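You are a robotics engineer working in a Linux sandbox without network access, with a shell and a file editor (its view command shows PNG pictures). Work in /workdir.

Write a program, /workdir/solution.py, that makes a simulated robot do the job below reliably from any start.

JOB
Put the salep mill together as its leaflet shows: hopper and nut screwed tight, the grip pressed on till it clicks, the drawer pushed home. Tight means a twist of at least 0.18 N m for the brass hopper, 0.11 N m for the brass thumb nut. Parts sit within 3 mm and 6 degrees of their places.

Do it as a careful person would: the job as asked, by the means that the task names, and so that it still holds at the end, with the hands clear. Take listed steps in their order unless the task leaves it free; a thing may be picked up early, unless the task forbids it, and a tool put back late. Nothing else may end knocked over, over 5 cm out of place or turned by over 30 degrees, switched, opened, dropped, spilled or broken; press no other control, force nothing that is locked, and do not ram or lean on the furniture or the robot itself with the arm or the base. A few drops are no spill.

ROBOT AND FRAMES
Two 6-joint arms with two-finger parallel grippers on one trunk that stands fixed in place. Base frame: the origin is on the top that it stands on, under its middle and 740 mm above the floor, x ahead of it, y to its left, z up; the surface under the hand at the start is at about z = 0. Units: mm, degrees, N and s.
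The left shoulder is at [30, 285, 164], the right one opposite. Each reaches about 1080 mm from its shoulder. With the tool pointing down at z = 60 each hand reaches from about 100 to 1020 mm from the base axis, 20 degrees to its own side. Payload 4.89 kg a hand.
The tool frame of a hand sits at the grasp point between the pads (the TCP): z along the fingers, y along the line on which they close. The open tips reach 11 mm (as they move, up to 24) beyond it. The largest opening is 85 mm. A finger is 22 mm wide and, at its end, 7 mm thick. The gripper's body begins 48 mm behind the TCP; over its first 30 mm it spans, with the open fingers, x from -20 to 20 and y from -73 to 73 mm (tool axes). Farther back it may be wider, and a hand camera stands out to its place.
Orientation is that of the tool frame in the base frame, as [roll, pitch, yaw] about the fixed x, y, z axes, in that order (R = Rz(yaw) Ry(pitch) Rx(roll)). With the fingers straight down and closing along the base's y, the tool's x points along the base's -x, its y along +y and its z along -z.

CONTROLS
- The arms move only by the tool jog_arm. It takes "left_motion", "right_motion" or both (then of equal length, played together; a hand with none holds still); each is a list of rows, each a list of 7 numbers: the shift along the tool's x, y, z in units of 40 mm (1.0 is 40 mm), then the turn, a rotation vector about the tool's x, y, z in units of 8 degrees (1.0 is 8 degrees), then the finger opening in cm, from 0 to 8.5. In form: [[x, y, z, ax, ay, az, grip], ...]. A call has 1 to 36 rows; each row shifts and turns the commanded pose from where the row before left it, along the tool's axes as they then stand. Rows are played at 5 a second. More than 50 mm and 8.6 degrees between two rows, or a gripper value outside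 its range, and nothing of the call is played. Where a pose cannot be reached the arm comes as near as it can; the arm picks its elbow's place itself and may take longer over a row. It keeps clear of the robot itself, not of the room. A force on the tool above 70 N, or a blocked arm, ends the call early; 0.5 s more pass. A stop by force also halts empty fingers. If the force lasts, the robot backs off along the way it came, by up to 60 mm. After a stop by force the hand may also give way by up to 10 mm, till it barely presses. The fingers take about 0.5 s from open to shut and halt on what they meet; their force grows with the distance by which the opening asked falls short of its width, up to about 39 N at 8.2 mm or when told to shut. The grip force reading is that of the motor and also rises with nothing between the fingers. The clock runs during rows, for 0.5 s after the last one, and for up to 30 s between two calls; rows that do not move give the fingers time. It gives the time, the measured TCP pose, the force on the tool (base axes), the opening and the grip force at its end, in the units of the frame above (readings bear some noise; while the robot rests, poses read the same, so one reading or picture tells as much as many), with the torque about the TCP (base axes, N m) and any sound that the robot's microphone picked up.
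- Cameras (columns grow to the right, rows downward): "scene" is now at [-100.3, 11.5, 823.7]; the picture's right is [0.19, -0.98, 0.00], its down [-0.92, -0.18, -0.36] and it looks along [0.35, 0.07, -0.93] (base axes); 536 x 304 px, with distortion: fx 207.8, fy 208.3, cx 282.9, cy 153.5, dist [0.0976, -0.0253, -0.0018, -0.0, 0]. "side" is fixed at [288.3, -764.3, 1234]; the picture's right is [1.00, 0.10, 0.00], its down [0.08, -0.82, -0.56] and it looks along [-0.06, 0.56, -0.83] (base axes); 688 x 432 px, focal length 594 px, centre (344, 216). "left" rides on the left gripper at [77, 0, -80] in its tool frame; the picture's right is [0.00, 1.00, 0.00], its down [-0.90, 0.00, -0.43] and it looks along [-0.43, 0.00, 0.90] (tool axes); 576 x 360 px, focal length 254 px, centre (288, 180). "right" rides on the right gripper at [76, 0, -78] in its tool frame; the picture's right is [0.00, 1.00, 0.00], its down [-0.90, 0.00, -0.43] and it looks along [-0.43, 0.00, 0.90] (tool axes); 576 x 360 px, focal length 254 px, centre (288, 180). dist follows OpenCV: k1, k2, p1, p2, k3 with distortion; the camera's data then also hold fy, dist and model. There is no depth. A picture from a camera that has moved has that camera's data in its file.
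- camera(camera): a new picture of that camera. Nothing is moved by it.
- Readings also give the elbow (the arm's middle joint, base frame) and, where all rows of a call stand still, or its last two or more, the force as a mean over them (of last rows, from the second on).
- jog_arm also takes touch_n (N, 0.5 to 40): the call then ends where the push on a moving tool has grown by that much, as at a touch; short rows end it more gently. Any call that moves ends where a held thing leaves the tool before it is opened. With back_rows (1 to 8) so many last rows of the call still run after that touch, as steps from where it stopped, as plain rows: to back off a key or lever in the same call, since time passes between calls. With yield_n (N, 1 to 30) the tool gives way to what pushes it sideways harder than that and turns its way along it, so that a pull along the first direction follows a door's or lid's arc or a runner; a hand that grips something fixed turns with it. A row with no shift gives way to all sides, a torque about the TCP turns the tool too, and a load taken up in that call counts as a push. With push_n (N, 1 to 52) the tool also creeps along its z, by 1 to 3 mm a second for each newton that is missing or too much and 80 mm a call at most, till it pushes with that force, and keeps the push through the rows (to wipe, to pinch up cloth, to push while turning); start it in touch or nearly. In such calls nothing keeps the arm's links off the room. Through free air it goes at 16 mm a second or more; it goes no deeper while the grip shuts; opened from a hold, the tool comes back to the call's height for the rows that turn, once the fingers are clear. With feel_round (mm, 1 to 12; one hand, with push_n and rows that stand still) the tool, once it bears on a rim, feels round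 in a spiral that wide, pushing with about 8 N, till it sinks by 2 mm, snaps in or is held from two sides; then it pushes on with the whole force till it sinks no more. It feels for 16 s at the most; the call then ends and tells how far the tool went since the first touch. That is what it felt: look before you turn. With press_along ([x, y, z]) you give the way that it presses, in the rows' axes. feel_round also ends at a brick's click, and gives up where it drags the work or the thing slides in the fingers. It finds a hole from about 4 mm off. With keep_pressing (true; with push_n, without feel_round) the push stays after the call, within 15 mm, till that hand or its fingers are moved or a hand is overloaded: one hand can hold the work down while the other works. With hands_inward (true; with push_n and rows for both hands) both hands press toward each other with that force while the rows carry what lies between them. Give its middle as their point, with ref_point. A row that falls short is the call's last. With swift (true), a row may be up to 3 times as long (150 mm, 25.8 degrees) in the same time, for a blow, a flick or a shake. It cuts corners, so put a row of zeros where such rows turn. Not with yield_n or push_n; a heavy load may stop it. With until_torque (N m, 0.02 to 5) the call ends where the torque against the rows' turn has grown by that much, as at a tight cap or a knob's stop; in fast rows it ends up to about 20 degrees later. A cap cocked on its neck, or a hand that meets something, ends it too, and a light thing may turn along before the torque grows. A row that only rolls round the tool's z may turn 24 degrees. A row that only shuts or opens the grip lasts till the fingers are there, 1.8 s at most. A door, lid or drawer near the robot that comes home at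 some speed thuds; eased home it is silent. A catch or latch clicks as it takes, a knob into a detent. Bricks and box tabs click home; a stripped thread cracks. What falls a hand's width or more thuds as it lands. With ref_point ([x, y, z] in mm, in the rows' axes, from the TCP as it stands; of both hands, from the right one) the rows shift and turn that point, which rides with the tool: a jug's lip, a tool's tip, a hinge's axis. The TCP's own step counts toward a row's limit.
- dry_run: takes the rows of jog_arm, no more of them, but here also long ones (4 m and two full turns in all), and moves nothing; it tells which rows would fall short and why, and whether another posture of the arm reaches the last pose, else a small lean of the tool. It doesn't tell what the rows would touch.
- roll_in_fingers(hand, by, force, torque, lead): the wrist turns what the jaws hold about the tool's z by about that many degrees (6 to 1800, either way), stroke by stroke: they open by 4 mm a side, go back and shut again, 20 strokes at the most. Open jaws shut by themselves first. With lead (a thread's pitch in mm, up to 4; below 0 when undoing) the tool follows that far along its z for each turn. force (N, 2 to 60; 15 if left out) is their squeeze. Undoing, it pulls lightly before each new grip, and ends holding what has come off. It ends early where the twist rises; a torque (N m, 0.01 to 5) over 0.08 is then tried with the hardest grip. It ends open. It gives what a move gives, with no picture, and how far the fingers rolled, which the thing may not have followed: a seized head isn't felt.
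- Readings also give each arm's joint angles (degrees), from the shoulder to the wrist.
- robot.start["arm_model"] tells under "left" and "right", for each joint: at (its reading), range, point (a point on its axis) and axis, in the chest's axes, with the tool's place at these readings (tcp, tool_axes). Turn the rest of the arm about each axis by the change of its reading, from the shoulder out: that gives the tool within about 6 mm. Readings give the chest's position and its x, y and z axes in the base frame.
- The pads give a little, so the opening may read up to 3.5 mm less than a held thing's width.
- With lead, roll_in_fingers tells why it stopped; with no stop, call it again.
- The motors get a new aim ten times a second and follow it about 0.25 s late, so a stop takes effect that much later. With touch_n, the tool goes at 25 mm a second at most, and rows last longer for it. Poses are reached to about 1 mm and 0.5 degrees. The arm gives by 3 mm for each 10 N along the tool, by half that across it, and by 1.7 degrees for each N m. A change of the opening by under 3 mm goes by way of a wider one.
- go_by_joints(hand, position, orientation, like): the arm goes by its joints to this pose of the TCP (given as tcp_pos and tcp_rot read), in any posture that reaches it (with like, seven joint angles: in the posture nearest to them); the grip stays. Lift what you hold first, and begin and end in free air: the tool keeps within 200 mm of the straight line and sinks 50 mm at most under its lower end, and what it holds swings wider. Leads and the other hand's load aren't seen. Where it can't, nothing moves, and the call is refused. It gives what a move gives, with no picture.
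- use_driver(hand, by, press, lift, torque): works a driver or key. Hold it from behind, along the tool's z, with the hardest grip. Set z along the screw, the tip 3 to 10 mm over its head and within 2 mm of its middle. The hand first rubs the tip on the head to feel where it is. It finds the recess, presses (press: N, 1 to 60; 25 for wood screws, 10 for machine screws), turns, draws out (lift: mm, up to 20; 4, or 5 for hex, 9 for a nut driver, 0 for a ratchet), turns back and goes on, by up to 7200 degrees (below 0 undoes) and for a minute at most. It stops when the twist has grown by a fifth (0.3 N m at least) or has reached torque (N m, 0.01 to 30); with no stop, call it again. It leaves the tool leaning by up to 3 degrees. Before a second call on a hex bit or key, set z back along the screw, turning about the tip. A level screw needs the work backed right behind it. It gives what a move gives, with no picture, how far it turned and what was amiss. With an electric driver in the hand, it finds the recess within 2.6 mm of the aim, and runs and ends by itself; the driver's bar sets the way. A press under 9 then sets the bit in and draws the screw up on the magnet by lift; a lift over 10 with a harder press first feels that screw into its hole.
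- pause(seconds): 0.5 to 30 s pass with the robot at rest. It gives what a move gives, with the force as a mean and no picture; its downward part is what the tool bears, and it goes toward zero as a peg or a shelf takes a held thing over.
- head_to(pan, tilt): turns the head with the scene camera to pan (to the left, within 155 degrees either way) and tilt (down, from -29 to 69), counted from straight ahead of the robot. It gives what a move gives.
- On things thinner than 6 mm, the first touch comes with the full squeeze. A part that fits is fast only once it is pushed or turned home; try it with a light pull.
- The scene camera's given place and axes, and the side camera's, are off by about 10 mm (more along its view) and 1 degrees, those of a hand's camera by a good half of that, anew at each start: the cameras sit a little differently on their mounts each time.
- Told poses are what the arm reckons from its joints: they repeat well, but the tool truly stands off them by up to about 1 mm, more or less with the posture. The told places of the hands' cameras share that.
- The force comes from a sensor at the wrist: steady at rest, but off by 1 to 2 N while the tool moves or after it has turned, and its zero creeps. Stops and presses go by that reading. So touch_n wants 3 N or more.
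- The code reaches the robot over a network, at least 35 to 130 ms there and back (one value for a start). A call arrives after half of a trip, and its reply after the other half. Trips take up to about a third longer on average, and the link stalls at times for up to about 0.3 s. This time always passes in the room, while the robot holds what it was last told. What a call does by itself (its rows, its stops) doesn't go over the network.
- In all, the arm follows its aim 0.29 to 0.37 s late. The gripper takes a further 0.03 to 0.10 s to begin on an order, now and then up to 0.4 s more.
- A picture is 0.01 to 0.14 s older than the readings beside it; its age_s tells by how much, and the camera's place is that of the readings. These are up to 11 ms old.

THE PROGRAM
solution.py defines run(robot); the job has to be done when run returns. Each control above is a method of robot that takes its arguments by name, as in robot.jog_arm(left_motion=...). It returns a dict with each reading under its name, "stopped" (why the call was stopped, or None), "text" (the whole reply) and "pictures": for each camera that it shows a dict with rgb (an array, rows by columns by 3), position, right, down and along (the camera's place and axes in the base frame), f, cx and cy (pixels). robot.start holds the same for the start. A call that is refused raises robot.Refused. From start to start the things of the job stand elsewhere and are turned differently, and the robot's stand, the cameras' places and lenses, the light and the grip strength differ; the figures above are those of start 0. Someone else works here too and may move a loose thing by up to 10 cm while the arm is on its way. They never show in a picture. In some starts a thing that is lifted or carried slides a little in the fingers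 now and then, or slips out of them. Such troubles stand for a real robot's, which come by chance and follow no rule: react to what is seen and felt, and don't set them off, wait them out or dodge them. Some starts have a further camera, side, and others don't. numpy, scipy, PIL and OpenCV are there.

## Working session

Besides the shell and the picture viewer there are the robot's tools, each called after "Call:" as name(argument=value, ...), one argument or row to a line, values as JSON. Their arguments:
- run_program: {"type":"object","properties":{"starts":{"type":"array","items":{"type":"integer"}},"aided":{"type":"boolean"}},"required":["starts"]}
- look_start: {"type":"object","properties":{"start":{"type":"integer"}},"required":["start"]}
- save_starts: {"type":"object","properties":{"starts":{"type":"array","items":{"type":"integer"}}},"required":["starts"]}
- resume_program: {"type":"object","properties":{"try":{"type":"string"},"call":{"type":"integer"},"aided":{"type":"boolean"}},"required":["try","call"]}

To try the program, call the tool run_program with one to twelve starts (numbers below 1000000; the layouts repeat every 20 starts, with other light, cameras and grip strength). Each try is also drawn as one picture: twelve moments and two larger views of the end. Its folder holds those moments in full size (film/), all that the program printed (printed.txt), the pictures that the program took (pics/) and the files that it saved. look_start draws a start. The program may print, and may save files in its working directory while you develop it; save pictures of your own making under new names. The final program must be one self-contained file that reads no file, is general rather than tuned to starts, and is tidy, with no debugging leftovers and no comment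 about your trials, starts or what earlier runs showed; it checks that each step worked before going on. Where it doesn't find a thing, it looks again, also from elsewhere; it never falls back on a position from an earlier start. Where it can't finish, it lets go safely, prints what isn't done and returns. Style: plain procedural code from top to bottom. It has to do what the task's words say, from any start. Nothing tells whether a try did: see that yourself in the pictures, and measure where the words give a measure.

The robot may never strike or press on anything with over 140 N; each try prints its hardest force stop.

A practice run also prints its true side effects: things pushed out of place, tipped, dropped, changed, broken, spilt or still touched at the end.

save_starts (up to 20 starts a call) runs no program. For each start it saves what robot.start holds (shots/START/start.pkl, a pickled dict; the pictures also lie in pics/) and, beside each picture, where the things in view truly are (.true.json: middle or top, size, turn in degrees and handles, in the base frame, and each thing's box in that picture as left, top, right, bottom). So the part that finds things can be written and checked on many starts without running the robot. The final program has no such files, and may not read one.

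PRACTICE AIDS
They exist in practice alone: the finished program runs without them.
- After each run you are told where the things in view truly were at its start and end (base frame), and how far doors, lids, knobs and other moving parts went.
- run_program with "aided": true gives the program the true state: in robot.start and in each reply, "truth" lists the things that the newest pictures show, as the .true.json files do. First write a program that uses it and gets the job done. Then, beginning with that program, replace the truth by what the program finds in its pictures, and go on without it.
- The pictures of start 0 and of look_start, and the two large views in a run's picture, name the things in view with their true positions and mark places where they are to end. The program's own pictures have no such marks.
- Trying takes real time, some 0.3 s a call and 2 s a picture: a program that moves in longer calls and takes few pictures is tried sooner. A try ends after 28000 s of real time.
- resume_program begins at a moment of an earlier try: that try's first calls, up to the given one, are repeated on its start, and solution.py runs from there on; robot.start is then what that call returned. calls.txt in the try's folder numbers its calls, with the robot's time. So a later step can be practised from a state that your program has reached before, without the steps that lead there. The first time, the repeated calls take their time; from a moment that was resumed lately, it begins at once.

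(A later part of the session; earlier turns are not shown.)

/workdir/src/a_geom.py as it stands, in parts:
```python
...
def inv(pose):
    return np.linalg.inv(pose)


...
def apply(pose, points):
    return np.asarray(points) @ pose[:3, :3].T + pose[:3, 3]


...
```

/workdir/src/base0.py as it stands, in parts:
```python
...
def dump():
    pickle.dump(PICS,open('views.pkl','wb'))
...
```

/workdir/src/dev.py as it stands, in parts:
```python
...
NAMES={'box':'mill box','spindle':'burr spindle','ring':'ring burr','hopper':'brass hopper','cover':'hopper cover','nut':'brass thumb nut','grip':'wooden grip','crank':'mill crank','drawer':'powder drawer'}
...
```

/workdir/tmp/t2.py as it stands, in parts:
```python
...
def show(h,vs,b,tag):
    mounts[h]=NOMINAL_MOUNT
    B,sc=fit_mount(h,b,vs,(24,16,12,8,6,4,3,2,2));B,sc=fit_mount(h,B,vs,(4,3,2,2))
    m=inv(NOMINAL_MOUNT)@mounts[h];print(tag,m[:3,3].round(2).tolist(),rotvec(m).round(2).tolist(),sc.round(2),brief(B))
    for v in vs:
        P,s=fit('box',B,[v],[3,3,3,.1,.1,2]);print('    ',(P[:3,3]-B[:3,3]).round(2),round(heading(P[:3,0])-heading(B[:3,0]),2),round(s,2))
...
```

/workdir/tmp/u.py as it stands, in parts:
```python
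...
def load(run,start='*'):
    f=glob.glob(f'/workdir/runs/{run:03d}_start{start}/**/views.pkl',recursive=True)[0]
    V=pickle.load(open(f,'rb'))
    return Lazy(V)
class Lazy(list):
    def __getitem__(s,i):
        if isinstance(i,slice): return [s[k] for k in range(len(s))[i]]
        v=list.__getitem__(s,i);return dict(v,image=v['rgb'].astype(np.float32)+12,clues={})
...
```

```bash
cd /workdir; cat src/g_look.py src/h_plan.py
```

```text
# ---------------------------------------------------------------- looking

SURVEYS = ([(430, 330, -70), (280, 260, -30), (280, 160, 30), (280, 260, 120)],     # x, y and yaw of the left hand
           [(360, 330, 60), (440, 220, 100), (280, 160, 90), (280, 160, -120)])
SLANTS = (0, -25)
LENS = dict(f=253.5, centre=np.array([287.5, 179.5]))


def view_from(hand, tool, opening):
    """What is known of a hand camera's picture before it is taken."""
    view = dict(LENS, hand=hand, tool=tool, opening=opening, held=load_of(hand), clues={})
    balls = np.vstack(arm_links(hand, tool)[:3] + arm_links(OTHER[hand], aims[OTHER[hand]])[:3] + [CAMERA_POST[:4]])
    balls = balls[balls[:, 2] < 260]
    return dict(view, arms=np.c_[apply(inv(camera_pose(view)), balls[:, :3]), balls[:, 3]])


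def look(hand):
    picture = link["robot"].camera(camera=hand)["pictures"][hand]
    return dict(view_from(hand, tool_pose(hand), opening_of(hand)), image=picture["rgb"].astype(np.float32) + 12,
                f=picture["f"], centre=np.array([picture["cx"], picture["cy"]]) - 0.5)


def staleness(hand, pose, tried):
    """How near a pose is to (hand, pose) places that have been tried."""
    return sum(4 * np.exp(-np.sum(np.divide(apart(pose, place), (60, 40)))) for who, place in tried if who == hand)


def look_at(point, distance, earlier=(), but=(), slant=0):
    """Take a picture of a point from where nothing hides it, and from elsewhere than the earlier views."""
    points = point + np.vstack([np.c_[arc(18, count=6, last=300), np.zeros(6)], np.zeros(3)])
    tried, choices = balked + [(view["hand"], view["tool"]) for view in earlier], []
    for hand in HANDS:
        room = surroundings(hand, around())
        for yaw, pitch in itertools.product(range(0, 360, 30), SLANTS):
            pose = shift(*point) @ turn(z=yaw) @ turn(y=pitch) @ DOWN @ shift(0.26 * distance - 77, 0, 80 - distance)
            view = view_from(hand, raised(pose, 60, load_of(hand)), 60)
            shown = in_sight(view, inv(camera_pose(view)), points, blockers_of(view, around(*but))).mean()
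            choices.append((strain(hand, view["tool"], 60, room) + staleness(hand, view["tool"], tried)
                            + 2 * (hand in held) + (pitch != slant) - 8 * shown, hand, pose))
    cost, hand, pose = min(choices, key=lambda choice: choice[0])
    if cost == np.inf:
        return []
    travel(hand, pose, 60)
    return [look(hand)]


def survey(stations):
    views = []
    for hand, (x, y, yaw) in itertools.product(HANDS[::-1], stations):
        travel(hand, shift(x, y * SIDE[hand], 300) @ turn(z=yaw * SIDE[hand]) @ DOWN, 60)
        views.append(look(hand))
    return views


def spot(name, views, near, leans):
    """The likeliest pose of a thing, upright or else in one of its leans, and its match."""
    upright = locate(name, views, near)
    return best_of([upright, locate(name, views, near, leans.get(name, []) if upright[1] < SURE or leans is ASKEW else [])])


def make_sure(name, views, near=None, sure=1.0):
    """Find a thing in the views, and look more closely (which adds to the views) at a part whose match is not sure."""
    for _ in range(3):
        pose, score = spot(name, views, near, FALLEN)
        if score < CHANCE:
            break
        if name in PARTS and (score < sure or tilt(pose) > 15):
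            middle, closer = apply(pose, THINGS[name]["middle"]), []
            for slant in SLANTS:
                closer += look_at(middle, 200, closer or views[-2:], [name], slant)
            views += closer
            pose, score = spot(name, closer, (middle, 30), ASKEW) if closer else (pose, 0.0)
        if score > FOUND:
            world[name], seen[name] = pose, best_views(views, apply(pose, thinned(THINGS[name]["skin"], 30)), around(name))
            lost.pop(name, None)
            break
    return name not in lost


def caught_on_mill(name):
    """Look whether a part has come to rest on its way into its seat."""
    if name == "drawer":
        offsets = [shift(y=-out) for out in range(40, 90, 6)]
    else:
        offsets = [shift(z=height) @ turn(z=yaw) for height in (0, 6, 12) for yaw in range(0, 360, 10 if name == "crank" else 360)]
    places, views = [world["box"] @ SEATS[name] @ offset for offset in offsets], []
    for slant in SLANTS:
        views += look_at(apply(places[len(places) // 2], THINGS[name]["middle"]), 200, views, ["box"], slant)
    pose, score = best_of([refine(name, place, views) for place in places])
    if score > FOUND and min(apart(pose, place)[0] for place in places) < 15:
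        world[name], seen[name] = pose, views
        del lost[name]
    return name not in lost


def search(name):
    """If a thing is lost, look for it: round where it was, all over the table, and on the mill."""
    if name not in lost:
        return
    point, views = lost[name], []
    for _ in range(2):
        views += look_at(point, 300, views, [name])
        if views and make_sure(name, views, (point, 170)):
            return
    for stations in SURVEYS[::-1]:
        views += survey(stations)
        if make_sure(name, views):
            return
    if not (name in PARTS and caught_on_mill(name)):
        raise Setback(f"the {name} is nowhere to be seen")


def search_all(name):
    """Look for all that is lost, since it may lie in the way; the named thing has to be found."""
    for other in sorted(set(lost) - {name}):
        with contextlib.suppress(Setback):
            search(other)
    search(name)


def shown_share(name, view):
    in_camera = inv(camera_pose(view)) @ world[name]
    return in_sight(view, in_camera, thinned(THINGS[name]["skin"], 60), blockers_of(view, around(name))).mean()


def follow(name, view, needed=True):
    """Bring a thing's pose up to date from a picture, if that shows enough of it; returns how far it has moved."""
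    before, middle, shown = world[name], THINGS[name]["middle"], shown_share(name, view) > 0.25
    earlier = seen.get(name, [])
    pose, score = refine(name, before, [view], earlier)
    if score < SURE:
        moved, better = locate(name, [view], (apply(before, middle), 130))
        if better > max(score + 0.08, FOUND):
            pose, score, shown, earlier = moved, better, True, []
    if shown and score > STILL:
        spin, unseen = heading((inv(pose) @ before)[:, 0]), name in ROUND or name == "ring" and tilt(pose) > 25
        world[name] = pose @ turn(z=spin if unseen else spin - wrap(spin, 180 if name == "ring" else 360))
        seen[name] = [view] + earlier[:4]
    elif shown and needed:
        lost[name] = apply(before, middle)
        balked.append((view["hand"], view["tool"]))
        raise Setback(f"the {name} is not where it was")
    return max(apart(before, world[name]))


def review(view, name):
    """Follow a thing and its neighbours in a picture; returns how far the farthest has moved."""
    moves = [follow(name, view)]
    for other, pose in around(name, "leaflet", *BOARDS):
        if apart(pose, world[name])[0] < 220 and shown_share(other, view) > 0.6 and match(other, pose, [view], around(other)) < FOUND:
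            moves.append(follow(other, view, needed=False))
    return max(moves)


def rough_box(views, near=None):
    """The likeliest pose of the box in single pictures from a camera whose place is not yet well known."""
    found = [(pose, score * colour_match("box", pose, [view], [])) for view in views
             for _, guess in guesses("box", (0, 0, 0), [view], [], near)[:3]
             for pose, score in [fit("box", guess, [view], [10, 10, 15, 0.5, 0.5, 5], (10, 7, 5, 3, 2, 2))]]
    if not found:
        raise Setback("the box is not to be seen")
    return max(found, key=lambda result: result[1])[0]


def calibrate(hand, views):
    """Learn how the camera sits on the hand by looking at the box from three sides. Returns those views."""
    point, close = world["box"][:3, 3] * (1, 1, 0), []
    for yaw, height, aside in ((70, 155, -60), (0, 200, 0), (-70, 155, 60)):
        travel(hand, shift(*point + height * UP) @ turn(z=yaw * SIDE[hand]) @ DOWN @ shift(-20, aside * SIDE[hand]), 30)
        close.append(look(hand))
    poses = [rough_box([view], (point, 50)) for view in close]
    terms = np.vstack([np.c_[np.eye(3)[:, :2], -view["tool"][:3, :3]] for view in close])
    x = np.linalg.lstsq(terms, np.hstack([pose[:3, 3] for pose in poses]), rcond=None)[0]
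    mounts[hand] = shift(*x[2:]) @ mounts[hand]
    world["box"], scores = fit_mount(hand, shift(*x[:2]) @ turn(z=heading(poses[1][:, 0])),
                                     close + [view for view in views if view["hand"] == hand])
    if scores[:3].min() < FOUND:
        raise Setback(f"the {hand} camera's pictures of the box don't agree")
    return close


def face_front(views):
    """Turn the box's frame so that -y is the side with the drawer's opening, where its pale floor shows."""
    floor = np.mgrid[-24:25:8, -47:-34:4, 23:24].reshape(3, -1).T.astype(float)

    def walled(pose):
        sums = np.array([2.0, 5.0])
        for view in views:
            in_camera = inv(camera_pose(view)) @ pose
            dots = floor[in_sight(view, in_camera, floor, blockers_of(view, around("box") + [("box", pose)]))]
            sums += np.sum(read_maps(view, clues(view)[1], WALNUT - 1, apply(in_camera, dots)), axis=1)
        return sums[0] / sums[1]

    for _ in range(4):
        world["box"] = min((world["box"] @ turn(z=angle) for angle in range(0, 360, 90)), key=walled)
        if walled(world["box"]) < 0.2:
            return
        views = views + look_at(apply(world["box"], (0, -58, 23)), 220, views[-2:])


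def take_stock():
    """Find everything on the table, and how the cameras sit on the hands."""
    world.clear()
    mounts.update(left=NOMINAL_MOUNT, right=NOMINAL_MOUNT)
    views = survey(SURVEYS[len(lost) > 0])
    lost.update({name: np.array([300.0, 0, 0]) for name in PARTS})
    world["box"] = rough_box(views)
    for hand in HANDS:
        views += calibrate(hand, views)
    for name, near in (("leaflet", ((600, 0), 200)), ("left board", ((330, 280), 250)), ("right board", ((330, -260), 250))):
        world[name], score = locate(name, views, near)
        if score < CHANCE:
            raise Setback(f"the {name} is not to be seen")
    for name in ("hopper", "cover", "drawer", "crank", "grip", "nut", "spindle", "ring"):
        make_sure(name, views, sure=SURE)
    face_front(views)


# ---------------------------------------------------------------- choosing grips and places

THIN = 6.0      # a grip on something thinner serves to move a part, but is too unsteady for fitting it
YAWS = range(0, 360, 15)
PITCHES = [0, 180] + [side * pitch for pitch in (12, 25, 38, 50, 70, 90, 110, 125, 150) for side in (1, -1)]
GRIPS = dict(   # the point between the pads, the width there, the hand's yaws, how far the tips may reach past it, dislike
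    box=[((0, 0, 76), 48.5, YAWS, (4,), 0)],
    drawer=[((0, -26, 24), 57, (270,), (10, 4), 0), ((0, -26, 24), 57, (90,), (10, 4), 0.7),
            ((0, 0, 24), 57, (90, 270), (10,), 0.5), ((0, 26, 24), 57, (90, 270), (10,), 1)]
    + [((x, 0, 26), 3.2, (90, 270), (11, 6), 4) for x in (-26.8, 26.8)]
    + [((x, 42.8, 26), 3.2, (0, 180), (11, 6), 5) for x in (-8, 0, 8)]
    + [((x, -42.8, 28), 3.2, (0, 180), (4,), 10) for x in (-10, 10)],
    spindle=[((0, 0, 66), 12, YAWS, (8,), 0), ((0, 0, 48), 12, YAWS, (3, 0), 0.5)],
    ring=[((0, 0, 16), 39.2, YAWS, (8, 2), 0), ((0, 0, 5), 39.2, YAWS, (4,), 2)],
    hopper=[((0, 0, 42), 57.8, YAWS, (10,), 0), ((0, 0, 15), 57.8, YAWS, (8,), 2)],
    cover=[((0, 0, 17.3), 20, YAWS, (3.6, 0), 0), ((0, 0, 8), 58, YAWS, (5, 1), 1.5)],
    crank=[((-1, 0, 4.5), 22.1, (0, 180), (2.9,), 0), ((28, 0, 6.5), 11.4, (0, 180), (4.7, 2), 2),
           ((48, 0, 6.5), 11.4, (0, 180), (4.7, 2), 4), ((CRANK_THROW, 0, 19), 7.9, YAWS, (7,), 7)],
    nut=[((0, 0, 8.6), 25.7, YAWS, (4.6, 1), 0)],
    grip=[((0, 0, 19), 23.7, YAWS, (8, 2), 0)])
END_GRIPS = dict(   # for a part on its side, from its foot to its top: the point between the pads, the width, the tips' reach
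    drawer=((0, 0, 16.8), 33.6, -14), ring=((0, 0, 10), 20, -2), hopper=((0, 0, 27.5), 55, -12), crank=((28, 0, 4.8), 7.7, 3),
    nut=((0, 0, 10.2), 20.5, 5), grip=((0, 0, 16.2), 32.5, 5))
LEANS = dict(   # the leans in which a part may be put down, the best first: it stays so, or falls on its foot or its side
    drawer=(0, 30, 50, 68, 90), spindle=(96.5, 60), ring=(0, 20, 40, 70, 90), hopper=(0, 20, 35, 75, 90), cover=(0, 30, 50, 66),
    crank=(0, 35, 55, 70), nut=(0, 20, 70, 90), grip=(0, 12, 75, 90))


@functools.lru_cache(maxsize=None)
def grasps_of(name):
    """(dislike, the tool's pose in the thing's frame, width) for each grip that touches it with the pads alone."""
    grips = [(dislike + abs(pitch - 2) / 12 + 0.2 * (depths[0] - depth), turn(z=yaw) @ turn(y=pitch), point, width, depth)
             for point, width, yaws, depths, dislike in GRIPS[name] for yaw, pitch, depth in itertools.product(yaws, PITCHES, depths)]
    if name in END_GRIPS:
        grips += [(9, turn(z=yaw) @ turn(x=roll), *END_GRIPS[name]) for yaw in YAWS for roll in (90, -90)]
    grasps = [(dislike + abs(aside) / 3, shift(*point) @ lean @ DOWN @ shift(aside, 0, depth - tip_reach(width)), width)
              for dislike, lean, point, width, depth in grips for aside in (0, 7, -7) if depth or not aside]
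    return [(dislike, grasp, width) for dislike, grasp, width in sorted(grasps, key=lambda grasp: grasp[0])
            if box_gaps(hand_boxes(width + 3), apply(inv(grasp), THINGS[name]["point"])).min() > 0.4]


def judge(hand, *groups, other_pose=None):
    """A function that gives the worst strain on a way of tool poses that is entered from above."""
    room, known = surroundings(hand, *groups, other_pose=other_pose), {}

    def cost(way, opening):
        spins = [posture_at(hand, pose)[5] for pose in way] if len(way) > 1 else []
        worst = np.inf if (np.abs(np.diff(spins)) > 180).any() else 0.0
        for pose in way + [shift(z=110) @ way[0]]:
            key = np.rint(50 * pose + 0.123).tobytes(), opening
            if worst < np.inf and key not in known:
                known[key] = strain(hand, pose, opening, room) + staleness(hand, pose, balked)
            worst = max(worst, known.get(key, np.inf))
        return worst

    return cost


def best_way(cost, ways, grasp, opening):
    """The cost and the number of the easiest of a thing's ways, when it is held by a grasp."""
    return min(((cost([pose @ grasp for pose in way], opening), k) for k, way in enumerate(ways)), default=(np.inf, 0))


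def choose_grasp(name, ways_for):
    """The best (hand, grasp, width) for taking a thing and leading it along one of ways_for(grasp, width), or None."""
    best, lowest = None, np.inf
    if name in ROUND and tilt(world[name]) > 3:
        world[name] = world[name] @ turn(z=heading(world[name][2]))
    for hand in HANDS:
        taking, leading = judge(hand, around(name), [(name, world[name])]), judge(hand, around(name))
        for dislike, grasp, width in grasps_of(name):
            tool = world[name] @ grasp
            if dislike + 2 < lowest and abs(tool[2, 1]) < 0.35 and tool[2, 2] < -0.4:
                cost = dislike + 3 * abs(tool[2, 1]) + taking([tool], width + SLACK)
                if cost + 1 < lowest:
                    cost += best_way(leading, ways_for(grasp, width), grasp, width + SLACK)[0]
                    best, lowest = ((hand, grasp, width), cost) if cost < lowest else (best, lowest)
    return best


def choose_way(hand, ways):
    """The number of the best way for what the hand holds, or None."""
    _, in_hand, width = held[hand]
    cost, number = best_way(judge(hand, around()), ways, inv(in_hand), width + SLACK)
    return number if cost < np.inf else None


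def at_box(ways):
    return [[world["box"] @ pose for pose in way] for way in ways]


def lane_gap(box, points):
    """How near some points come to the room that the drawer and the hand need before the box."""
    lane = np.array([[(-31, 0, 21), (31, 56, 60)], [(-48, 0, 34), (48, 40, 80)], [(-74, 0, 78), (74, 50, 130)]])
    return box_gaps(lane, apply(inv(box @ shift(y=-110)), points))


def free_spots(name, pose):
    """A few level spots near a pose with room for a part, each with the headings from which a leaning hand gets there."""
    spots, half = np.mgrid[160:500:15, -400:401:15, 0:1].reshape(3, -1).T.astype(float), 0.85 * THINGS[name]["radius"]
    room = cKDTree(cloud(around(name))[:, :2]).query(spots[:, :2])[0] - half
    if "drawer" not in mill:
        room = np.minimum(room, lane_gap(world["box"], spots + 80 * UP) + 25 - half)
    uneven = np.ptp(ground(spots[:, None] + np.c_[arc(half + 12), np.zeros(SIDES)]), axis=1)
    cramped = np.maximum(290 - cdist(spots[:, :2], [shoulder(hand)[:2, 3] for hand in HANDS]).min(axis=1), 0)
    cost = (np.linalg.norm(spots - pose[:3, 3], axis=1) + np.abs(spots[:, 0] - 320) + 80 * uneven + 20 * cramped
            - np.where(room > 10, 8 * np.minimum(room, 50), -np.inf))
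    chosen, spots[:, 2], judges = [], ground(spots), [judge(hand, around(name)) for hand in HANDS]
    while len(chosen) < 4 and cost.min() < np.inf:
        spot = spots[cost.argmin()]
        yaws = [yaw for yaw in YAWS for way in [[shift(*spot + 35 * UP) @ turn(z=yaw) @ turn(y=pitch) @ DOWN for pitch in (25, 50)]]
                if min(one([tool @ turn(z=spin) for tool in way], 40) for one in judges for spin in (0, 180)) < 4.5]
        chosen += [(spot, yaws)] * (len(yaws) > 2)
        cost[(np.linalg.norm(spots - spot, axis=1) < 70) | (cost > cost.min() + 600) & bool(chosen)] = np.inf
    return chosen


def placings(name, spots, lean, grasp, width):
    """Ways to put a part down at some free spots, leaning so that the hand comes more upright."""
    stance = turn(y=lean) @ turn(z=-heading(grasp[:, 2]) * (lean > 0)) @ shift(*-THINGS[name]["middle"])
    foot, fingers = apply(stance, THINGS[name]["point"])[:, 2].min(), apply(stance @ grasp, hand_corners(width + SLACK))[:, 2].min()
    height = np.clip(3 - fingers, -foot, 8 - foot)
    return [[shift(*spot + height * UP) @ turn(z=yaw) @ stance] for spot, yaws in spots for yaw in (yaws if lean >= 60 else YAWS)
            if (stance @ grasp)[2, 2] < -0.4]


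def grasp_for_moving(name):
    """The best (hand, grasp, width) for putting a part down elsewhere, as upright as can be, or None."""
    spots = free_spots(name, world[name])
    for lean in LEANS[name] + (tilt(world[name]),):
        choice = choose_grasp(name, functools.partial(placings, name, spots, lean))
        if choice:
            return choice


def in_the_way(name):
    """A part near by without which the named one could be taken, or None."""
    for other, pose in around(name):
        if other in PARTS and apart(pose, world[name])[0] < 150:
            del world[other]
            choice, world[other] = grasp_for_moving(name), pose
            if choice:
                return other


def roomier_places():
    """Ways to shift the box, the shortest first, after which its drawer's lane is clear of all that can't be set aside."""
    box, fixed = world["box"], cloud([(name, world[name]) for name in BOARDS + ("leaflet", "spindle") if name in world])
    others, foot = cloud(around("box")), np.array([[(-70, 0, 0), (70, 70, 90)]])
    rim = THINGS["box"]["point"][THINGS["box"]["point"][:, 2] < 1] * 1.06
    moves = sorted(itertools.product(range(-96, 97, 8), range(-96, 97, 8), range(-88, 89, 8)),
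                   key=lambda m: max(np.hypot(*m[:2]) / 50, abs(m[2]) / 30) + 0.002 * np.abs(m).sum())
    for x, y, yaw in moves:
        way = [nudged(box, share * np.array([x, y, 0, 0, 0, yaw])) for share in (1, 0.5)]
        if (lane_gap(way[0], CAMERA_POST[:, :3]) > CAMERA_POST[:, 3]).all() and lane_gap(way[0], fixed).min() > 5 + 3 * any((x, y, yaw)):
            if not any((x, y, yaw)) or all(ground(apply(pose, rim), "box").max() == 0
                                           and box_gaps(foot, apply(inv(pose), others)).min() > 5 for pose in way):
                yield way
```

```bash
cd /workdir; cat src/dev.py build.py tmp/lib.py tmp/ed.py tmp/pics.py tmp/lg.py
```

```text
# ================================================================ development only
import pickle,time,traceback
NAMES={'box':'mill box','spindle':'burr spindle','ring':'ring burr','hopper':'brass hopper','cover':'hopper cover','nut':'brass thumb nut','grip':'wooden grip','crank':'mill crank','drawer':'powder drawer'}
CENTRE={'box':(0,0,40),'spindle':(0,0,53),'ring':(0,0,10),'hopper':(0,0,27.5),'cover':(0,0,11),'nut':(0,0,10.25),'grip':(0,0,16.25),'crank':(35,0,12.5),'drawer':(0,-9,17)}
TRUTH={};VIEWS=[];STATES={};LOG=open('log.txt','w')
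def say(*a): print('#',*a,file=LOG,flush=True)
def brief(T): return 'None' if T is None else f'{np.round(T[:3,3],1).tolist()} y{heading(T[:3,0]):.1f} t{tilt(T):.1f}'
def err(n,P):
    t=TRUTH.get(NAMES.get(n))
    return '' if not t or P is None else f" ERR {np.round(apply(P,CENTRE[n])-t['centre'],1).tolist()} true y{t['yaw']} t{t['tilt']}"
class Spy:
    def __init__(self,robot):
        self.robot=robot;self.start=robot.start;self.Refused=robot.Refused;self.n=0;self.t=0;self.note(robot.start)
    def note(self,r):
        for t in r.get('truth') or []:
            o=TRUTH.get(t['name']);TRUTH[t['name']]=t
            n=[k for k in world if NAMES.get(k)==t['name']]
            if o and n and np.linalg.norm(np.subtract(o['centre'],t['centre']))>8 and np.linalg.norm(apply(world[n[0]],CENTRE[n[0]])-t['centre'])>8: say('TRULY MOVED',t['name'],o['centre'],o['yaw'],t['centre'],t['yaw'],t['tilt'])
    def __getattr__(self,name):
        def f(**kw):
            self.n+=1
            if self.n>CAP: raise RuntimeError('CAP')
            r=getattr(self.robot,name)(**kw);self.t=r.get('time_s') or self.t
            h=kw.get('hand') or ('left' if 'left_motion' in kw else 'right')
            opts=' '.join(f'{k[:5]}={len(v) if k.endswith("motion") else v}' for k,v in kw.items() if k!='press_along')
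            extra=[l[:110] for l in r['text'].split('\n') if not l.startswith(('left_','right_','left joints','right joints','chest','head','time_s','taken'))]
            print(self.n,name[:4],opts,self.t,*[r.get(h+k,'') for k in('_tcp_pos','_tcp_rot','_ft_force','_wrist_torque','_opening','_finger_force')],(extra or '') if name!='camera' else f'view {len(VIEWS)}',file=LOG,flush=True)
            self.note(r)
            if name=='camera': self.pic=r
            return r
        return f
def spy_on(name,text):
    inner=globals()[name]
    def outer(*a,**k):
        t=time.process_time();r=inner(*a,**k);t=time.process_time()-t;x=text(r,*a)
        if x is not None: say(name,x,f'({t:.0f}s)' if t>3 else '')
        return r
    globals()[name]=outer
_look,_attempt,_run=look,attempt,run
def look(hand):
    v=_look(hand)
    VIEWS.append({**{k:x for k,x in v.items() if k not in('image','clues')},'rgb':link['robot'].pic['pictures'][hand]['rgb'],'truth':dict(TRUTH),'call':link['robot'].n,'mounts':dict(mounts),'world':dict(world),'mill':dict(mill),'by':[f.name for f in traceback.extract_stack()[-4:-1]]})
    return v
def attempt(robot,step,*a):
    say('STEP',step.__name__,*a,'call',robot.n,'t',robot.t)
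    STATES[robot.n]=pickle.dumps(dict(step=(step.__name__,)+a,world=world,mill=mill,lost=lost,mounts=mounts,aims=aims,jaws=jaws,held=held))
    return _attempt(robot,step,*a)
class Setback(Exception):
    def __init__(self,m): super().__init__(m);say('SETBACK',m,{k:v for k,v in LAST.items() if k in m} or '')
LAST={}
_refine=refine
def refine(n,*a):
    r=_refine(n,*a);LAST.setdefault(n,[]).append(round(float(r[1]),2));return r
_fit=fit
def fit(n,*a,**k):
    r=_fit(n,*a,**k);LAST['fit']=LAST.get('fit',[])[-1:]+[round(float(r[1]),2)];return r
_check=check_load
def check_load(h,v):
    b=held[h][1]
    try: _check(h,v)
    finally: d=held[h][1];say('load',held[h][0],LAST['fit'],(d-b)[:3,3].round(1).tolist(),rotvec(d@inv(b)).round(1).tolist(),err(held[h][0],v['tool']@d))
spy_on('spot',lambda r,n,*a:(LAST.pop(n,0),f'{n} {brief(r[0])} {r[1]:.2f}'+err(n,r[0]))[1])
spy_on('follow',lambda r,n,*a:f'{n} {LAST.pop(n,0)} d{r:.1f} {brief(world[n])}'+err(n,world[n]))
spy_on('fit_mount',lambda r,h,*a:f'{h} {(inv(NOMINAL_MOUNT)@mounts[h])[:3,3].round(1)} {r[1].round(2)}')
spy_on('face_front',lambda r,*a:brief(world['box'])+err('box',world['box']))
spy_on('choose_grasp',lambda r,n,*a:f'{n} {r[0]} {brief(r[1])} {posture_at(r[0],world[n]@r[1]).round()}' if r else None)
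spy_on('height_over',lambda r,h,s:brief(inv(s)@tool_pose(h)@held[h][1]))
spy_on('sight_box',lambda r,*a:brief(r)+f" {LAST['fit'][-1]}")
spy_on('sight_part',lambda r,n,*a:None if n=='drawer' else f'{n} {brief(r[0])} {r[1]:.2f}')
spy_on('sight_drawer',lambda r,*a:f'{r:.1f}'+err('drawer',world['box']@mill['drawer']))
spy_on('sight_crank',lambda r,*a:brief(r))
spy_on('caught_on_mill',lambda r,*a:r)
spy_on('twist_tight',lambda r,*a:r)
CAP=620;DROP=0;TODROP={}
_pick=pick
def pick(n,c):
    h=_pick(n,c);rng=TODROP.setdefault('rng',np.random.default_rng(int(abs(link['robot'].start['left_tcp_pos'][0])*10)+DROP))
    L=TODROP.setdefault('L',list(rng.choice(['drawer','ring','hopper','cover','crank','nut','grip'],DROP,replace=False)))
    if n in L:
        L.remove(n);rise(h);room=surroundings(h,around())
        for _ in range(50):
            a=rng.uniform(0,360);P=raised(nudged(aims[h],np.r_[0,0,0,arc(rng.uniform(45,60),a,a,1)[0],0]),85,load_of(h))
            if strain(h,P,85,room)<np.inf: move(h,P,pace=30);break
        say('INJECT',n);call('jog_arm',**{h+'_motion':[[0]*6+[8.5]]*4+[[0]*7]*4});move(h)
    return h
SLIPS=0
_call=call
def call(control,**kw):
    h=next(iter(kw)).split('_')[0]
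    if SLIPS and control=='jog_arm' and len(kw)==1 and h in held and np.abs(np.array(kw[h+'_motion'])[:,:3]).sum()>0.5:
        rng=TODROP.setdefault('rng2',np.random.default_rng(int(abs(link['robot'].start['left_tcp_pos'][0])*10)+int(link['robot'].start['pictures']['left']['rgb'].sum())))
        rows=kw[h+'_motion'];n=held[h][0]
        if rng.random()<(0.25 if len(rows)>6 else 0.1) and TODROP.get('n',0)<SLIPS and TODROP.get(n,0)<1+(n in('nut','grip')) and link['robot'].n<430:
            TODROP['n']=TODROP.get('n',0)+1;TODROP[n]=TODROP.get(n,0)+1;k=int(rng.integers(len(rows)//3,len(rows)));w=min(8.5,held[h][2]/10+1.2)
            say('INJECT',n,k,len(rows));_call(control,**{h+'_motion':rows[:min(k,28)]+[r[:6]+[w] for r in rows[min(k,28):][:1]]+[[0]*6+[w]]*3+[[0]*7]*4})
            return 'dev'
    return _call(control,**kw)
spy_on('drag_clear',lambda r,n:n)
spy_on('put_down',lambda r,h:' '.join(f'{n} {brief(world[n])}' for n in lost if n in world))
def report():
    T=TRUTH
    if len(T)<9: return
    B=shift(*T['mill box']['centre'])@turn(z=T['mill box']['yaw'])@shift(z=-40);o=[]
    for n in PARTS:
        t=T[NAMES[n]];S=turn(z=T['mill crank']['yaw']-T['mill box']['yaw'])@SEATS[n] if n in('crank','grip') else SEATS[n]
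        o.append(f"{n[:3]} {np.linalg.norm(apply(B@S,CENTRE[n])-t['centre']):.1f}/{t['tilt']}")
    say('REPORT',*o,'crank dir',wrap(T['mill crank']['yaw']-T['mill box']['yaw']))
def run(robot):
    robot=Spy(robot)
    try:
        if RESUME is None: return _run(robot)
        S=pickle.loads(RESUME);link.update(robot=robot,readings=robot.start,clicks=0)
        for k in('world','lost','mounts','aims','jaws','held'): globals()[k].update(S[k])
        seen.update({n:[] for n in world})
        for n,p in S['mill'].items(): add_to_mill(n,p)
        for st in STEPS[[(s[1].__name__,)+s[2:] for s in STEPS].index(S['step']):][:COUNT]:
            if not attempt(robot,*st[1:]): break
    except Exception: say(traceback.format_exc());print(traceback.format_exc()[-600:])
    finally: report();say('cpu',time.process_time());pickle.dump(VIEWS,open('views.pkl','wb'));pickle.dump(STATES,open('states.pkl','wb'))
import glob,sys,pickle
s=''.join(open(f).read() for f in sorted(glob.glob('/workdir/src/[a-k]_*.py')))
a=sys.argv[1:]
if a[:1]!=['final']:
    s+=open('/workdir/src/dev.py').read()
    if len(a)>=2:
        S=pickle.load(open(glob.glob(f'/workdir/runs/{a[0]}/**/states.pkl',recursive=True)[0],'rb'))
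        s+=f'RESUME={S[int(a[1])]!r}\nCOUNT={int(a[2]) if len(a)>2 else 99}\n'
    else: s+='RESUME=None\n'+(a[0]+'\n' if a else '')
open('/workdir/solution.py','w').write(s);compile(s,'solution.py','exec')
import sys,os;sys.path.insert(0,'/workdir/tmp')
from u import *
for f in sorted(glob.glob('/workdir/src/[a-k]_*.py')): exec(compile(open(f).read(),f,'exec'))
NAMES={'box':'mill box','spindle':'burr spindle','ring':'ring burr','hopper':'brass hopper','cover':'hopper cover','nut':'brass thumb nut','grip':'wooden grip','crank':'mill crank','drawer':'powder drawer','leaflet':'mill leaflet','left board':'burr board','right board':'crank board'}
CENTRE={'box':(0,0,40),'spindle':(0,0,53),'ring':(0,0,10),'hopper':(0,0,27.5),'cover':(0,0,11),'nut':(0,0,10.25),'grip':(0,0,16.25),'crank':(35,0,12.5),'drawer':(0,-9,17),'leaflet':(0,0,133),'left board':(0,0,16),'right board':(0,0,16)}
def tp(truth,n):
    t=truth[NAMES[n]]
    return shift(*t['centre'])@turn(0,0,t['yaw']+(90 if n=='leaflet' or 'board' in n else 0))@shift(*-np.array(CENTRE[n],float))
def brief(T): return f'{np.round(T[:3,3],1).tolist()} yaw {heading(T[:3,0]):.1f} tilt {tilt(T):.1f}'
def rectify(v,P,u0,u1,w0,w1,k=2,grid=20):
    U,W=np.meshgrid(np.arange(u0,u1,1/k),np.arange(w0,w1,1/k))
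    im=np.ascontiguousarray(sample(v['rgb'],project(v,inv(camera_pose(v))@P,np.dstack([U,W,0*U])),cv2.INTER_CUBIC))
    if grid:
      for a in range(int(np.ceil(u0/grid))*grid,u1,grid):
        for b in range(int(np.ceil(w0/grid))*grid,w1,grid): cv2.drawMarker(im,(int((a-u0)*k),int((b-w0)*k)),(255,0,0) if a and b else (0,255,255),cv2.MARKER_CROSS,4)
    return im
def sub(fn,a,b):
    fn='/workdir/src/'+fn if '/' not in fn else fn
    s=open(fn).read();assert s.count(a)==1,(fn,a,s.count(a));open(fn,'w').write(s.replace(a,b))
def put(fn,name,new):
    """replace top-level def `name` by text"""
    import re
    fn='/workdir/src/'+fn
    s=open(fn).read();i=s.index('\ndef '+name+'(')+1
    m=re.search(r'\n\n\n(?=\S)',s[i:]);j=i+m.start() if m else len(s)-1
    open(fn,'w').write(s[:i]+new.strip('\n')+s[j:] if new else s[:i]+s[j+3:])
# pics.py run/start:name:i,j[:rad] ...  raw + overlay crops
exec(open('/workdir/tmp/show.py').read())
ims=[];L=[];SZ=int(os.environ.get('SZ',250))
for a in sys.argv[1:]:
    rs,n,ii,*rad=a.split(':');V=load(int(rs.split('/')[0]),rs.split('/')[1])
    for i in map(int,ii.split(',')):
        v=V[i];setup(v);w=V[min(i+1,len(V)-1)];W=w['world']
        if v['held'] and v['held'][0][0]==n: P=v['tool']@(w['held'] or v['held'])[0][1]
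        elif n in w['mill']: P=W['box']@w['mill'][n]
        else: P=W.get(n,world.get(n))
        if 'T' in rad or P is None: P=shift(*v['truth'][NAMES[n]]['centre'])@shift(*-THINGS[n]['middle'])
        r=[float(x) for x in rad if x.isdigit()]
        ims+=[crop(v,n,P,SZ,not('T' in rad or 'R' in rad),rad=r[0] if r else None)];L+=[f'{rs} {i}']
montage(ims,1000//SZ,labels=L)
# lg.py run/start pattern before after [max]
import sys,re
r,s=sys.argv[1].split('/');L=open(f'/workdir/runs/{int(r):03d}_start{s}/log.txt').read().splitlines()
def short(l):
    l=re.sub(r'\(?(left|right) hand\)?:? ?','',l);l=l.replace('the force on the tool changed by as much as was asked','TOUCH').replace('jog_ ','').replace('came camer=','cam ').replace(', ',',').replace('stopped in row','ST')
    l=re.sub(r"; the commanded[^']*",'',l)
    if not l.startswith('#') and '-t' not in sys.argv:
        l=re.sub(r'(\[[^\]]*\]) (\[[^\]]*\]) (\[[^\]]*\]) (\[[^\]]*\])',lambda m:m[1]+' '+re.sub(r'\.\d','',m[2])+' '+m[3],l,count=1)
    return l[:190]
if __name__=='__main__':
  b,a=int(sys.argv[3]),int(sys.argv[4]);last=-1;n=0
  for i,l in enumerate(L):
    if re.search(sys.argv[2],l):
        n+=1
        if len(sys.argv)>5 and sys.argv[5][0]!='-' and str(n) not in sys.argv[5].split(','): continue
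        if i-b>last+1 and a+b: print('--')
        for j in range(max(i-b,last+1),min(len(L),i+a+1)): print(short(L[j]));last=j
```

```bash
cd /workdir; export OMP_NUM_THREADS=1 OPENBLAS_NUM_THREADS=1; cat tmp/show.py tmp/u.py; SZ=200 python tmp/pics.py 23/125:nut:85,86,87,98,99,100,115,116,117,128,129,130,142,143,144:T:25 23/135:nut:0:T:25
```

```text
# usage: show.py run start name idx... ; crops round the thing with overlay
exec(open('/workdir/tmp/lib.py').read())
def setup(v):
    mounts.update(v['mounts']);world.clear();world.update(v['world']);mill.clear();THINGS['box']=THINGS['bare box']
    for n,p in v['mill'].items(): mill[n]=p
    if mill: add_to_mill(n,p)
    sketch.cache_clear()
def crop(v,name,P,size=300,over=True,full=False,rad=None,extra=()):
    th=THINGS[name];C=inv(camera_pose(v))@P;c=project(v,C,th['middle']);r=1.35*(rad or th['radius'])*v['f']/apply(C,th['middle'])[2]
    k=size/(2*r);M=np.array([[k,0,size/2-k*c[0]],[0,k,size/2-k*c[1]]]);sz=(size,size)
    if full: k=size/576;M=np.array([[k,0,0],[0,k,0.]]);sz=(size,int(size*360/576))
    im=cv2.warpAffine(v['rgb'],M,sz,flags=cv2.INTER_CUBIC)
    if over:
      for n,Q in [(name,P)]+list(extra):
        th=THINGS[n];C=inv(camera_pose(v))@Q
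        s=outline(th,inv(C)[:3,3]);vis=in_sight(v,C,th['point'][s],blockers_of(dict(v,held=[h for h in v['held'] if h[0]!=n]),around(n,'box' if n in mill else n)))
        for (a,b),ok in zip(project(v,C,th['point'][s])@M[:,:2].T+M[:,2],vis):
            if 0<=a<sz[0]-1 and 0<=b<sz[1]-1: im[int(b+.5),int(a+.5)]=(0,255,0) if ok else (255,0,0)
    return im
if __name__=='__main__' and sys.argv[0].endswith('show.py'):
    V=load(int(sys.argv[1]),sys.argv[2]);n=sys.argv[3];ims=[];L=[]
    if len(sys.argv)==4:
        for i,v in enumerate(V): print(i,v['call'],v['hand'][0],'/'.join(v['by'][-2:]),end='; ')
        sys.exit()
    for i in map(int,sys.argv[4:]):
        v=V[i];setup(v)
        if n=='full': ims.append(crop(v,'box',world['box'],576,full=True,extra=around('box','leaflet',*BOARDS)+[(a,v['tool']@b) for a,b in v['held']]));L.append(i);continue
        W=V[min(i+1,len(V)-1)]['world']
        P=v['tool']@v['held'][0][1] if v['held'] and v['held'][0][0]==n else W.get(n,world.get(n)) if n in W or n in world else world['box']@mill.get(n,SEATS[n])
        ims+=[crop(v,n,P,280,False),crop(v,n,P,280)];L+=[i,'']
    montage(ims,2 if n=='full' else 4,labels=L)
import pickle,numpy as np,cv2,glob,json
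from PIL import Image
def montage(ims,cols,fn='/workdir/tmp/m.png',labels=None):
    H=max(i.shape[0] for i in ims);W=max(i.shape[1] for i in ims)
    rows=-(-len(ims)//cols)
    o=np.zeros((H*rows,W*cols,3),np.uint8)
    for k,i in enumerate(ims):
        if i.ndim==2: i=np.dstack([i]*3)
        o[k//cols*H:k//cols*H+i.shape[0],k%cols*W:k%cols*W+i.shape[1]]=i
        if labels: cv2.putText(o,str(labels[k]),(k%cols*W+3,k//cols*H+13),0,0.45,(0,255,255),1,cv2.LINE_AA)
    Image.fromarray(o).save(fn)
def load(run,start='*'):
    f=glob.glob(f'/workdir/runs/{run:03d}_start{start}/**/views.pkl',recursive=True)[0]
    V=pickle.load(open(f,'rb'))
    return Lazy(V)
class Lazy(list):
    def __getitem__(s,i):
        if isinstance(i,slice): return [s[k] for k in range(len(s))[i]]
        v=list.__getitem__(s,i);return dict(v,image=v['rgb'].astype(np.float32)+12,clues={})
def survey_views(s):
    for r in (11,12,13):
        if glob.glob(f'/workdir/runs/{r:03d}_start{s}'): return load(r,s)
```

View /workdir/tmp/m.png

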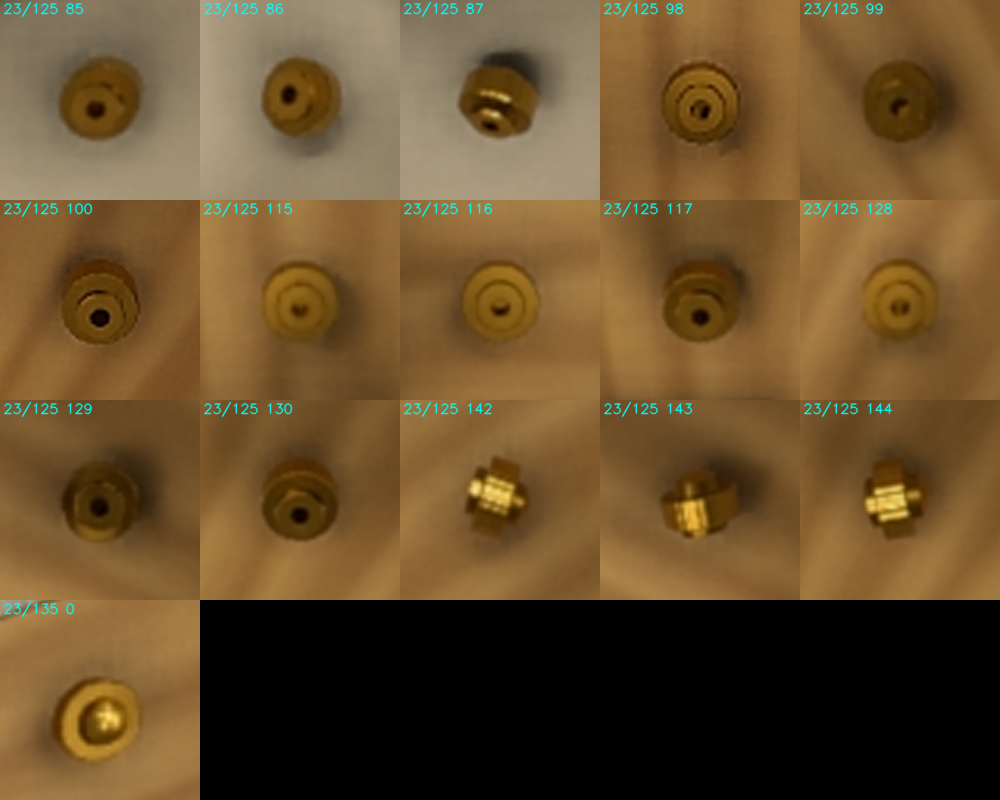

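```bash
cd /workdir; export OMP_NUM_THREADS=1 OPENBLAS_NUM_THREADS=1; ls runs | tr '\n' ' '; cat > tmp/nutset.py <<'E'
exec(open('/workdir/tmp/show.py').read())
out={n:[] for n in ('nut','grip','ring','cover','hopper')}
for d in sorted(glob.glob('/workdir/runs/0[12]*')):
    r,s=os.path.basename(d).split('_start');r=int(r)
    if r<14: continue
    try: V=load(r,s)
    except Exception: continue
    for i in range(len(V)):
        v=list.__getitem__(V,i)
        if 'truth' not in v or 'arms' not in v: continue
        for n in out:
            t=v['truth'].get(NAMES[n])
            if not t or n in v['mill'] or any(h[0]==n for h in v['held']) or 'right board' not in v['world']: continue
            C=inv(v['tool']@v['mounts'][v['hand']]);q=apply(C,t['centre'])
            uv=q[:2]/q[2]*v['f']+v['centre']
            if q[2]>0 and np.linalg.norm(q)<320 and 40<uv[0]<530 and 30<uv[1]<250 and t['centre'][2]<60:
                if t['tilt']>10 or n=='nut' and np.linalg.norm(q)<260: out[n].append((r,s,i,t['tilt'],round(float(np.linalg.norm(q)))))
pickle.dump(out,open('/workdir/tmp/nutset.pkl','wb'))
import collections
for n in out: print(n,len(out[n]),sorted(collections.Counter(int(round(x[3])) for x in out[n]).items()))
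E
python tmp/nutset.py
```

```text
002_start0 003_start0 004_start0 005_start17 006_start18 007_start17 008_start17 009_start17 010_start17 011_start1 011_start12 011_start13 011_start6 012_start0 012_start10 012_start11 012_start14 012_start15 012_start2 012_start3 012_start4 012_start5 012_start7 012_start8 012_start9 013_start16 013_start17 013_start18 013_start19 014_start17 015_start0 015_start3 015_start6 015_start9 016_start0 016_start12 016_start13 016_start3 016_start6 016_start9 017_start1 017_start10 017_start2 017_start4 017_start5 017_start6 017_start7 017_start9 018_start40 018_start43 018_start48 018_start51 018_start52 018_start53 018_start54 018_start55 018_start56 018_start57 018_start58 018_start59 019_start48 019_start51 019_start54 019_start55 019_start56 019_start57 019_start58 019_start59 020_start60 020_start62 020_start63 020_start64 020_start69 020_start70 020_start72 020_start73 021_start101 021_start105 021_start106 021_start107 021_start110 021_start113 022_start120 022_start125 022_start128 022_start130 022_start131 022_start134 022_start137 023_start125 023_start135 023_start136 023_start138 023_start139 023_start142 023_start144 nut 181 [(0, 154), (90, 7), (148, 5), (180, 15)]
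grip 80 [(90, 69), (124, 11)]
ring 37 [(20, 12), (24, 6), (136, 19)]
cover 51 [(14, 10), (119, 3), (178, 2), (179, 6), (180, 30)]
hopper 95 [(12, 26), (13, 35), (17, 16), (74, 3), (90, 15)]
```

```bash
cd /workdir; export OMP_NUM_THREADS=1 OPENBLAS_NUM_THREADS=1; python - <<'E'
import pickle
o=pickle.load(open('tmp/nutset.pkl','rb'))
for n in o:
    d={}
    for r,s,i,t,q in o[n]:
        if t>18: d.setdefault((r,s,int(t)),[]).append(i)
    print(n,d)
E
python tmp/lg.py 23/125 "spot nut|follow nut|SETBACK" 0 0 | cut -c1-150 | head -60
```

```text
nut {(23, '125', 148): [85, 86, 87, 88, 89], (23, '125', 180): [98, 99, 100, 101, 102, 115, 116, 117, 118, 119, 128, 129, 130, 131, 132], (23, '125', 90): [142, 143, 144, 145, 146, 147, 148]}
grip {(16, '13', 90): [80, 81, 83, 84, 86, 87, 89, 90, 92, 93, 95, 96, 98, 99, 101, 102, 105, 106, 108, 109, 111, 112, 113, 114, 115, 117, 118, 120, 121, 124], (17, '10', 90): [273, 274, 275, 276, 277, 281, 282], (17, '5', 124): [498, 499, 500, 501, 502, 503, 505, 506, 507, 508, 509], (17, '5', 90): [511, 512, 513, 515], (19, '56', 90): [16, 17, 21, 22], (20, '73', 90): [14, 15, 154, 155, 158, 159, 160, 162], (23, '136', 90): [18, 19, 39, 108, 111, 112, 113, 114, 117, 118, 119, 120, 121, 131, 132, 133]}
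ring {(15, '6', 24): [19, 24], (16, '6', 136): [36, 37, 38, 40, 41, 42, 43, 44, 45, 46, 47, 49, 51, 52, 53, 54, 56, 70, 71], (17, '6', 24): [16, 17, 22, 24], (19, '59', 20): [14, 15, 16, 17, 33, 34], (23, '139', 20): [14, 15, 16, 17, 48, 49]}
cover {(17, '4', 180): [54, 55, 56, 58, 59, 63, 64, 73, 74, 75, 77, 78, 79, 80, 82, 83, 84, 85, 87, 88, 89, 90, 92, 93, 94, 95, 96, 98, 99, 100], (17, '4', 179): [60, 61, 68, 69, 70, 71], (17, '4', 178): [65, 66], (23, '142', 119): [50, 51, 52]}
hopper {(17, '10', 90): [64, 65, 66, 67, 69, 70, 71, 72, 74, 75, 83, 84, 86, 88, 89], (23, '136', 74): [71, 72, 73]}
# spot nut [535.1,-156.0,0.0] y-0.3 t0.0 0.42 ERR [0.1,1.0,0.3] true y-11.0 t0 (4s)
# spot nut [534.8,-155.6,1.7] y158.1 t3.7 0.66 ERR [-0.3,0.7,1.9] true y-11.0 t0 (4s)
# SETBACK the ring slipped out of the fingers 
# follow nut [0.49,0.54] d3.7 [534.5,-156.3,0.0] y158.1 t0.0 ERR [-0.5,0.7,0.3] true y-11.0 t0 
# SETBACK the crank slipped out of the fingers 
# follow nut [0.66] d0.8 [535.3,-156.3,0.0] y158.1 t0.0 ERR [0.3,0.7,0.3] true y-11.0 t0 
# follow nut [0.7] d0.3 [535.0,-156.3,0.0] y158.1 t0.0 ERR [0.0,0.7,0.3] true y-11.0 t0 
# SETBACK the nut slipped out of the fingers 
# spot nut [533.1,-156.4,-0.0] y-0.4 t0.0 0.45 ERR [-0.9,0.6,0.2] true y-17.0 t0 
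# spot nut [534.0,-157.1,-0.0] y120.7 t0.0 0.68 ERR [-0.0,-0.1,0.2] true y-17.0 t0 
# follow nut [0.71] d0.7 [533.9,-156.4,0.0] y120.7 t0.0 ERR [-0.1,0.6,0.3] true y-17.0 t0 
# follow nut [0.71] d0.3 [533.6,-156.4,0.0] y120.7 t0.0 ERR [-0.4,0.6,0.3] true y-17.0 t0 
# SETBACK the nut slipped out of the fingers 
# spot nut [444.6,123.9,16.7] y-81.2 t147.4 0.61 ERR [-0.1,1.4,-1.9] true y-18.0 t148 
# spot nut [444.5,132.0,3.7] y-93.2 t30.0 0.58 ERR [-0.8,-1.1,2.6] true y-18.0 t148 
# follow nut [0.82] d1.6 [444.0,131.8,5.2] y86.8 t30.8 ERR [-1.1,-1.4,4.0] true y-18.0 t148 
# follow nut [0.51] d1.6 [444.4,132.5,3.8] y86.8 t30.8 ERR [-0.8,-0.7,2.6] true y-18.0 t148 
# SETBACK the nut did not go home in its seat 
# SETBACK the nut did not go home in its seat 
# SETBACK the nut did not go home in its seat 
# spot nut [325.4,-129.9,10.0] y-0.0 t0.0 0.77 ERR [1.4,0.1,0.3] true y-117.0 t180 
# spot nut [324.6,-130.2,12.9] y-129.0 t2.5 0.62 ERR [0.2,0.0,3.1] true y-117.0 t180 (3s)
# follow nut [0.66] d1.6 [324.3,-130.6,12.8] y-129.0 t2.2 ERR [0.2,-0.3,3.1] true y-117.0 t180 
# follow nut [0.67] d3.0 [325.0,-132.1,10.3] y-129.0 t2.4 ERR [0.9,-1.6,0.6] true y-117.0 t180 
# SETBACK the nut did not go home in its seat 
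# SETBACK the nut did not go home in its seat 
# SETBACK the nut did not go home in its seat 
# spot nut [415.6,350.0,10.0] y-0.1 t0.0 0.72 ERR [0.6,0.0,0.3] true y-42.0 t180 
# spot nut [415.5,350.1,12.0] y-140.0 t1.4 0.70 ERR [0.2,0.1,2.2] true y-42.0 t180 
# follow nut [0.71] d2.0 [415.8,350.1,10.0] y-140.0 t0.0 ERR [0.8,0.1,0.3] true y-42.0 t180 
# follow nut [0.52] d0.5 [416.3,350.2,10.0] y-140.0 t0.0 ERR [1.3,0.2,0.3] true y-42.0 t180 
# SETBACK the nut did not go home in its seat 
# SETBACK the nut did not go home in its seat 
# SETBACK the nut did not go home in its seat 
# spot nut [340.1,335.0,10.0] y0.3 t0.0 0.73 ERR [0.1,0.0,0.3] true y-44.0 t180 
# spot nut [339.5,334.0,12.1] y89.5 t5.8 0.59 ERR [0.1,-0.1,2.3] true y-44.0 t180 
# follow nut [0.67] d5.8 [339.9,334.9,10.0] y-121.7 t0.0 ERR [-0.1,-0.1,0.3] true y-44.0 t180 
# follow nut [0.61] d1.2 [340.5,335.9,10.0] y-121.7 t0.0 ERR [0.5,0.9,0.3] true y-44.0 t180 
# SETBACK the nut did not go home in its seat 
# SETBACK the nut did not go home in its seat 
# SETBACK the nut did not go home in its seat 
# SETBACK the nut slipped out of the fingers 
# spot nut [350.8,353.8,27.7] y-50.5 t136.0 0.47 ERR [-1.2,1.7,-2.7] true y41.0 t90 
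# spot nut [345.4,361.0,14.2] y-120.5 t21.3 0.37 ERR [-0.7,-0.2,0.8] true y41.0 t90 
# spot nut [352.9,351.4,28.3] y-40.5 t131.2 0.40 ERR [-0.1,-0.7,-1.5] true y41.0 t90 
# spot nut [347.3,359.2,13.9] y150.7 t5.5 0.44 ERR [-0.7,0.2,1.1] true y41.0 t90 
# follow nut [0.38,0.31] d5.5 [349.0,358.0,10.0] y86.8 t0.0 ERR [1.0,0.0,-2.7] true y41.0 t90 
# follow nut [0.4,0.45] d3.2 [348.2,361.1,10.0] y86.8 t0.0 ERR [0.2,3.1,-2.7] true y41.0 t90 
# SETBACK the nut did not go home in its seat 
```

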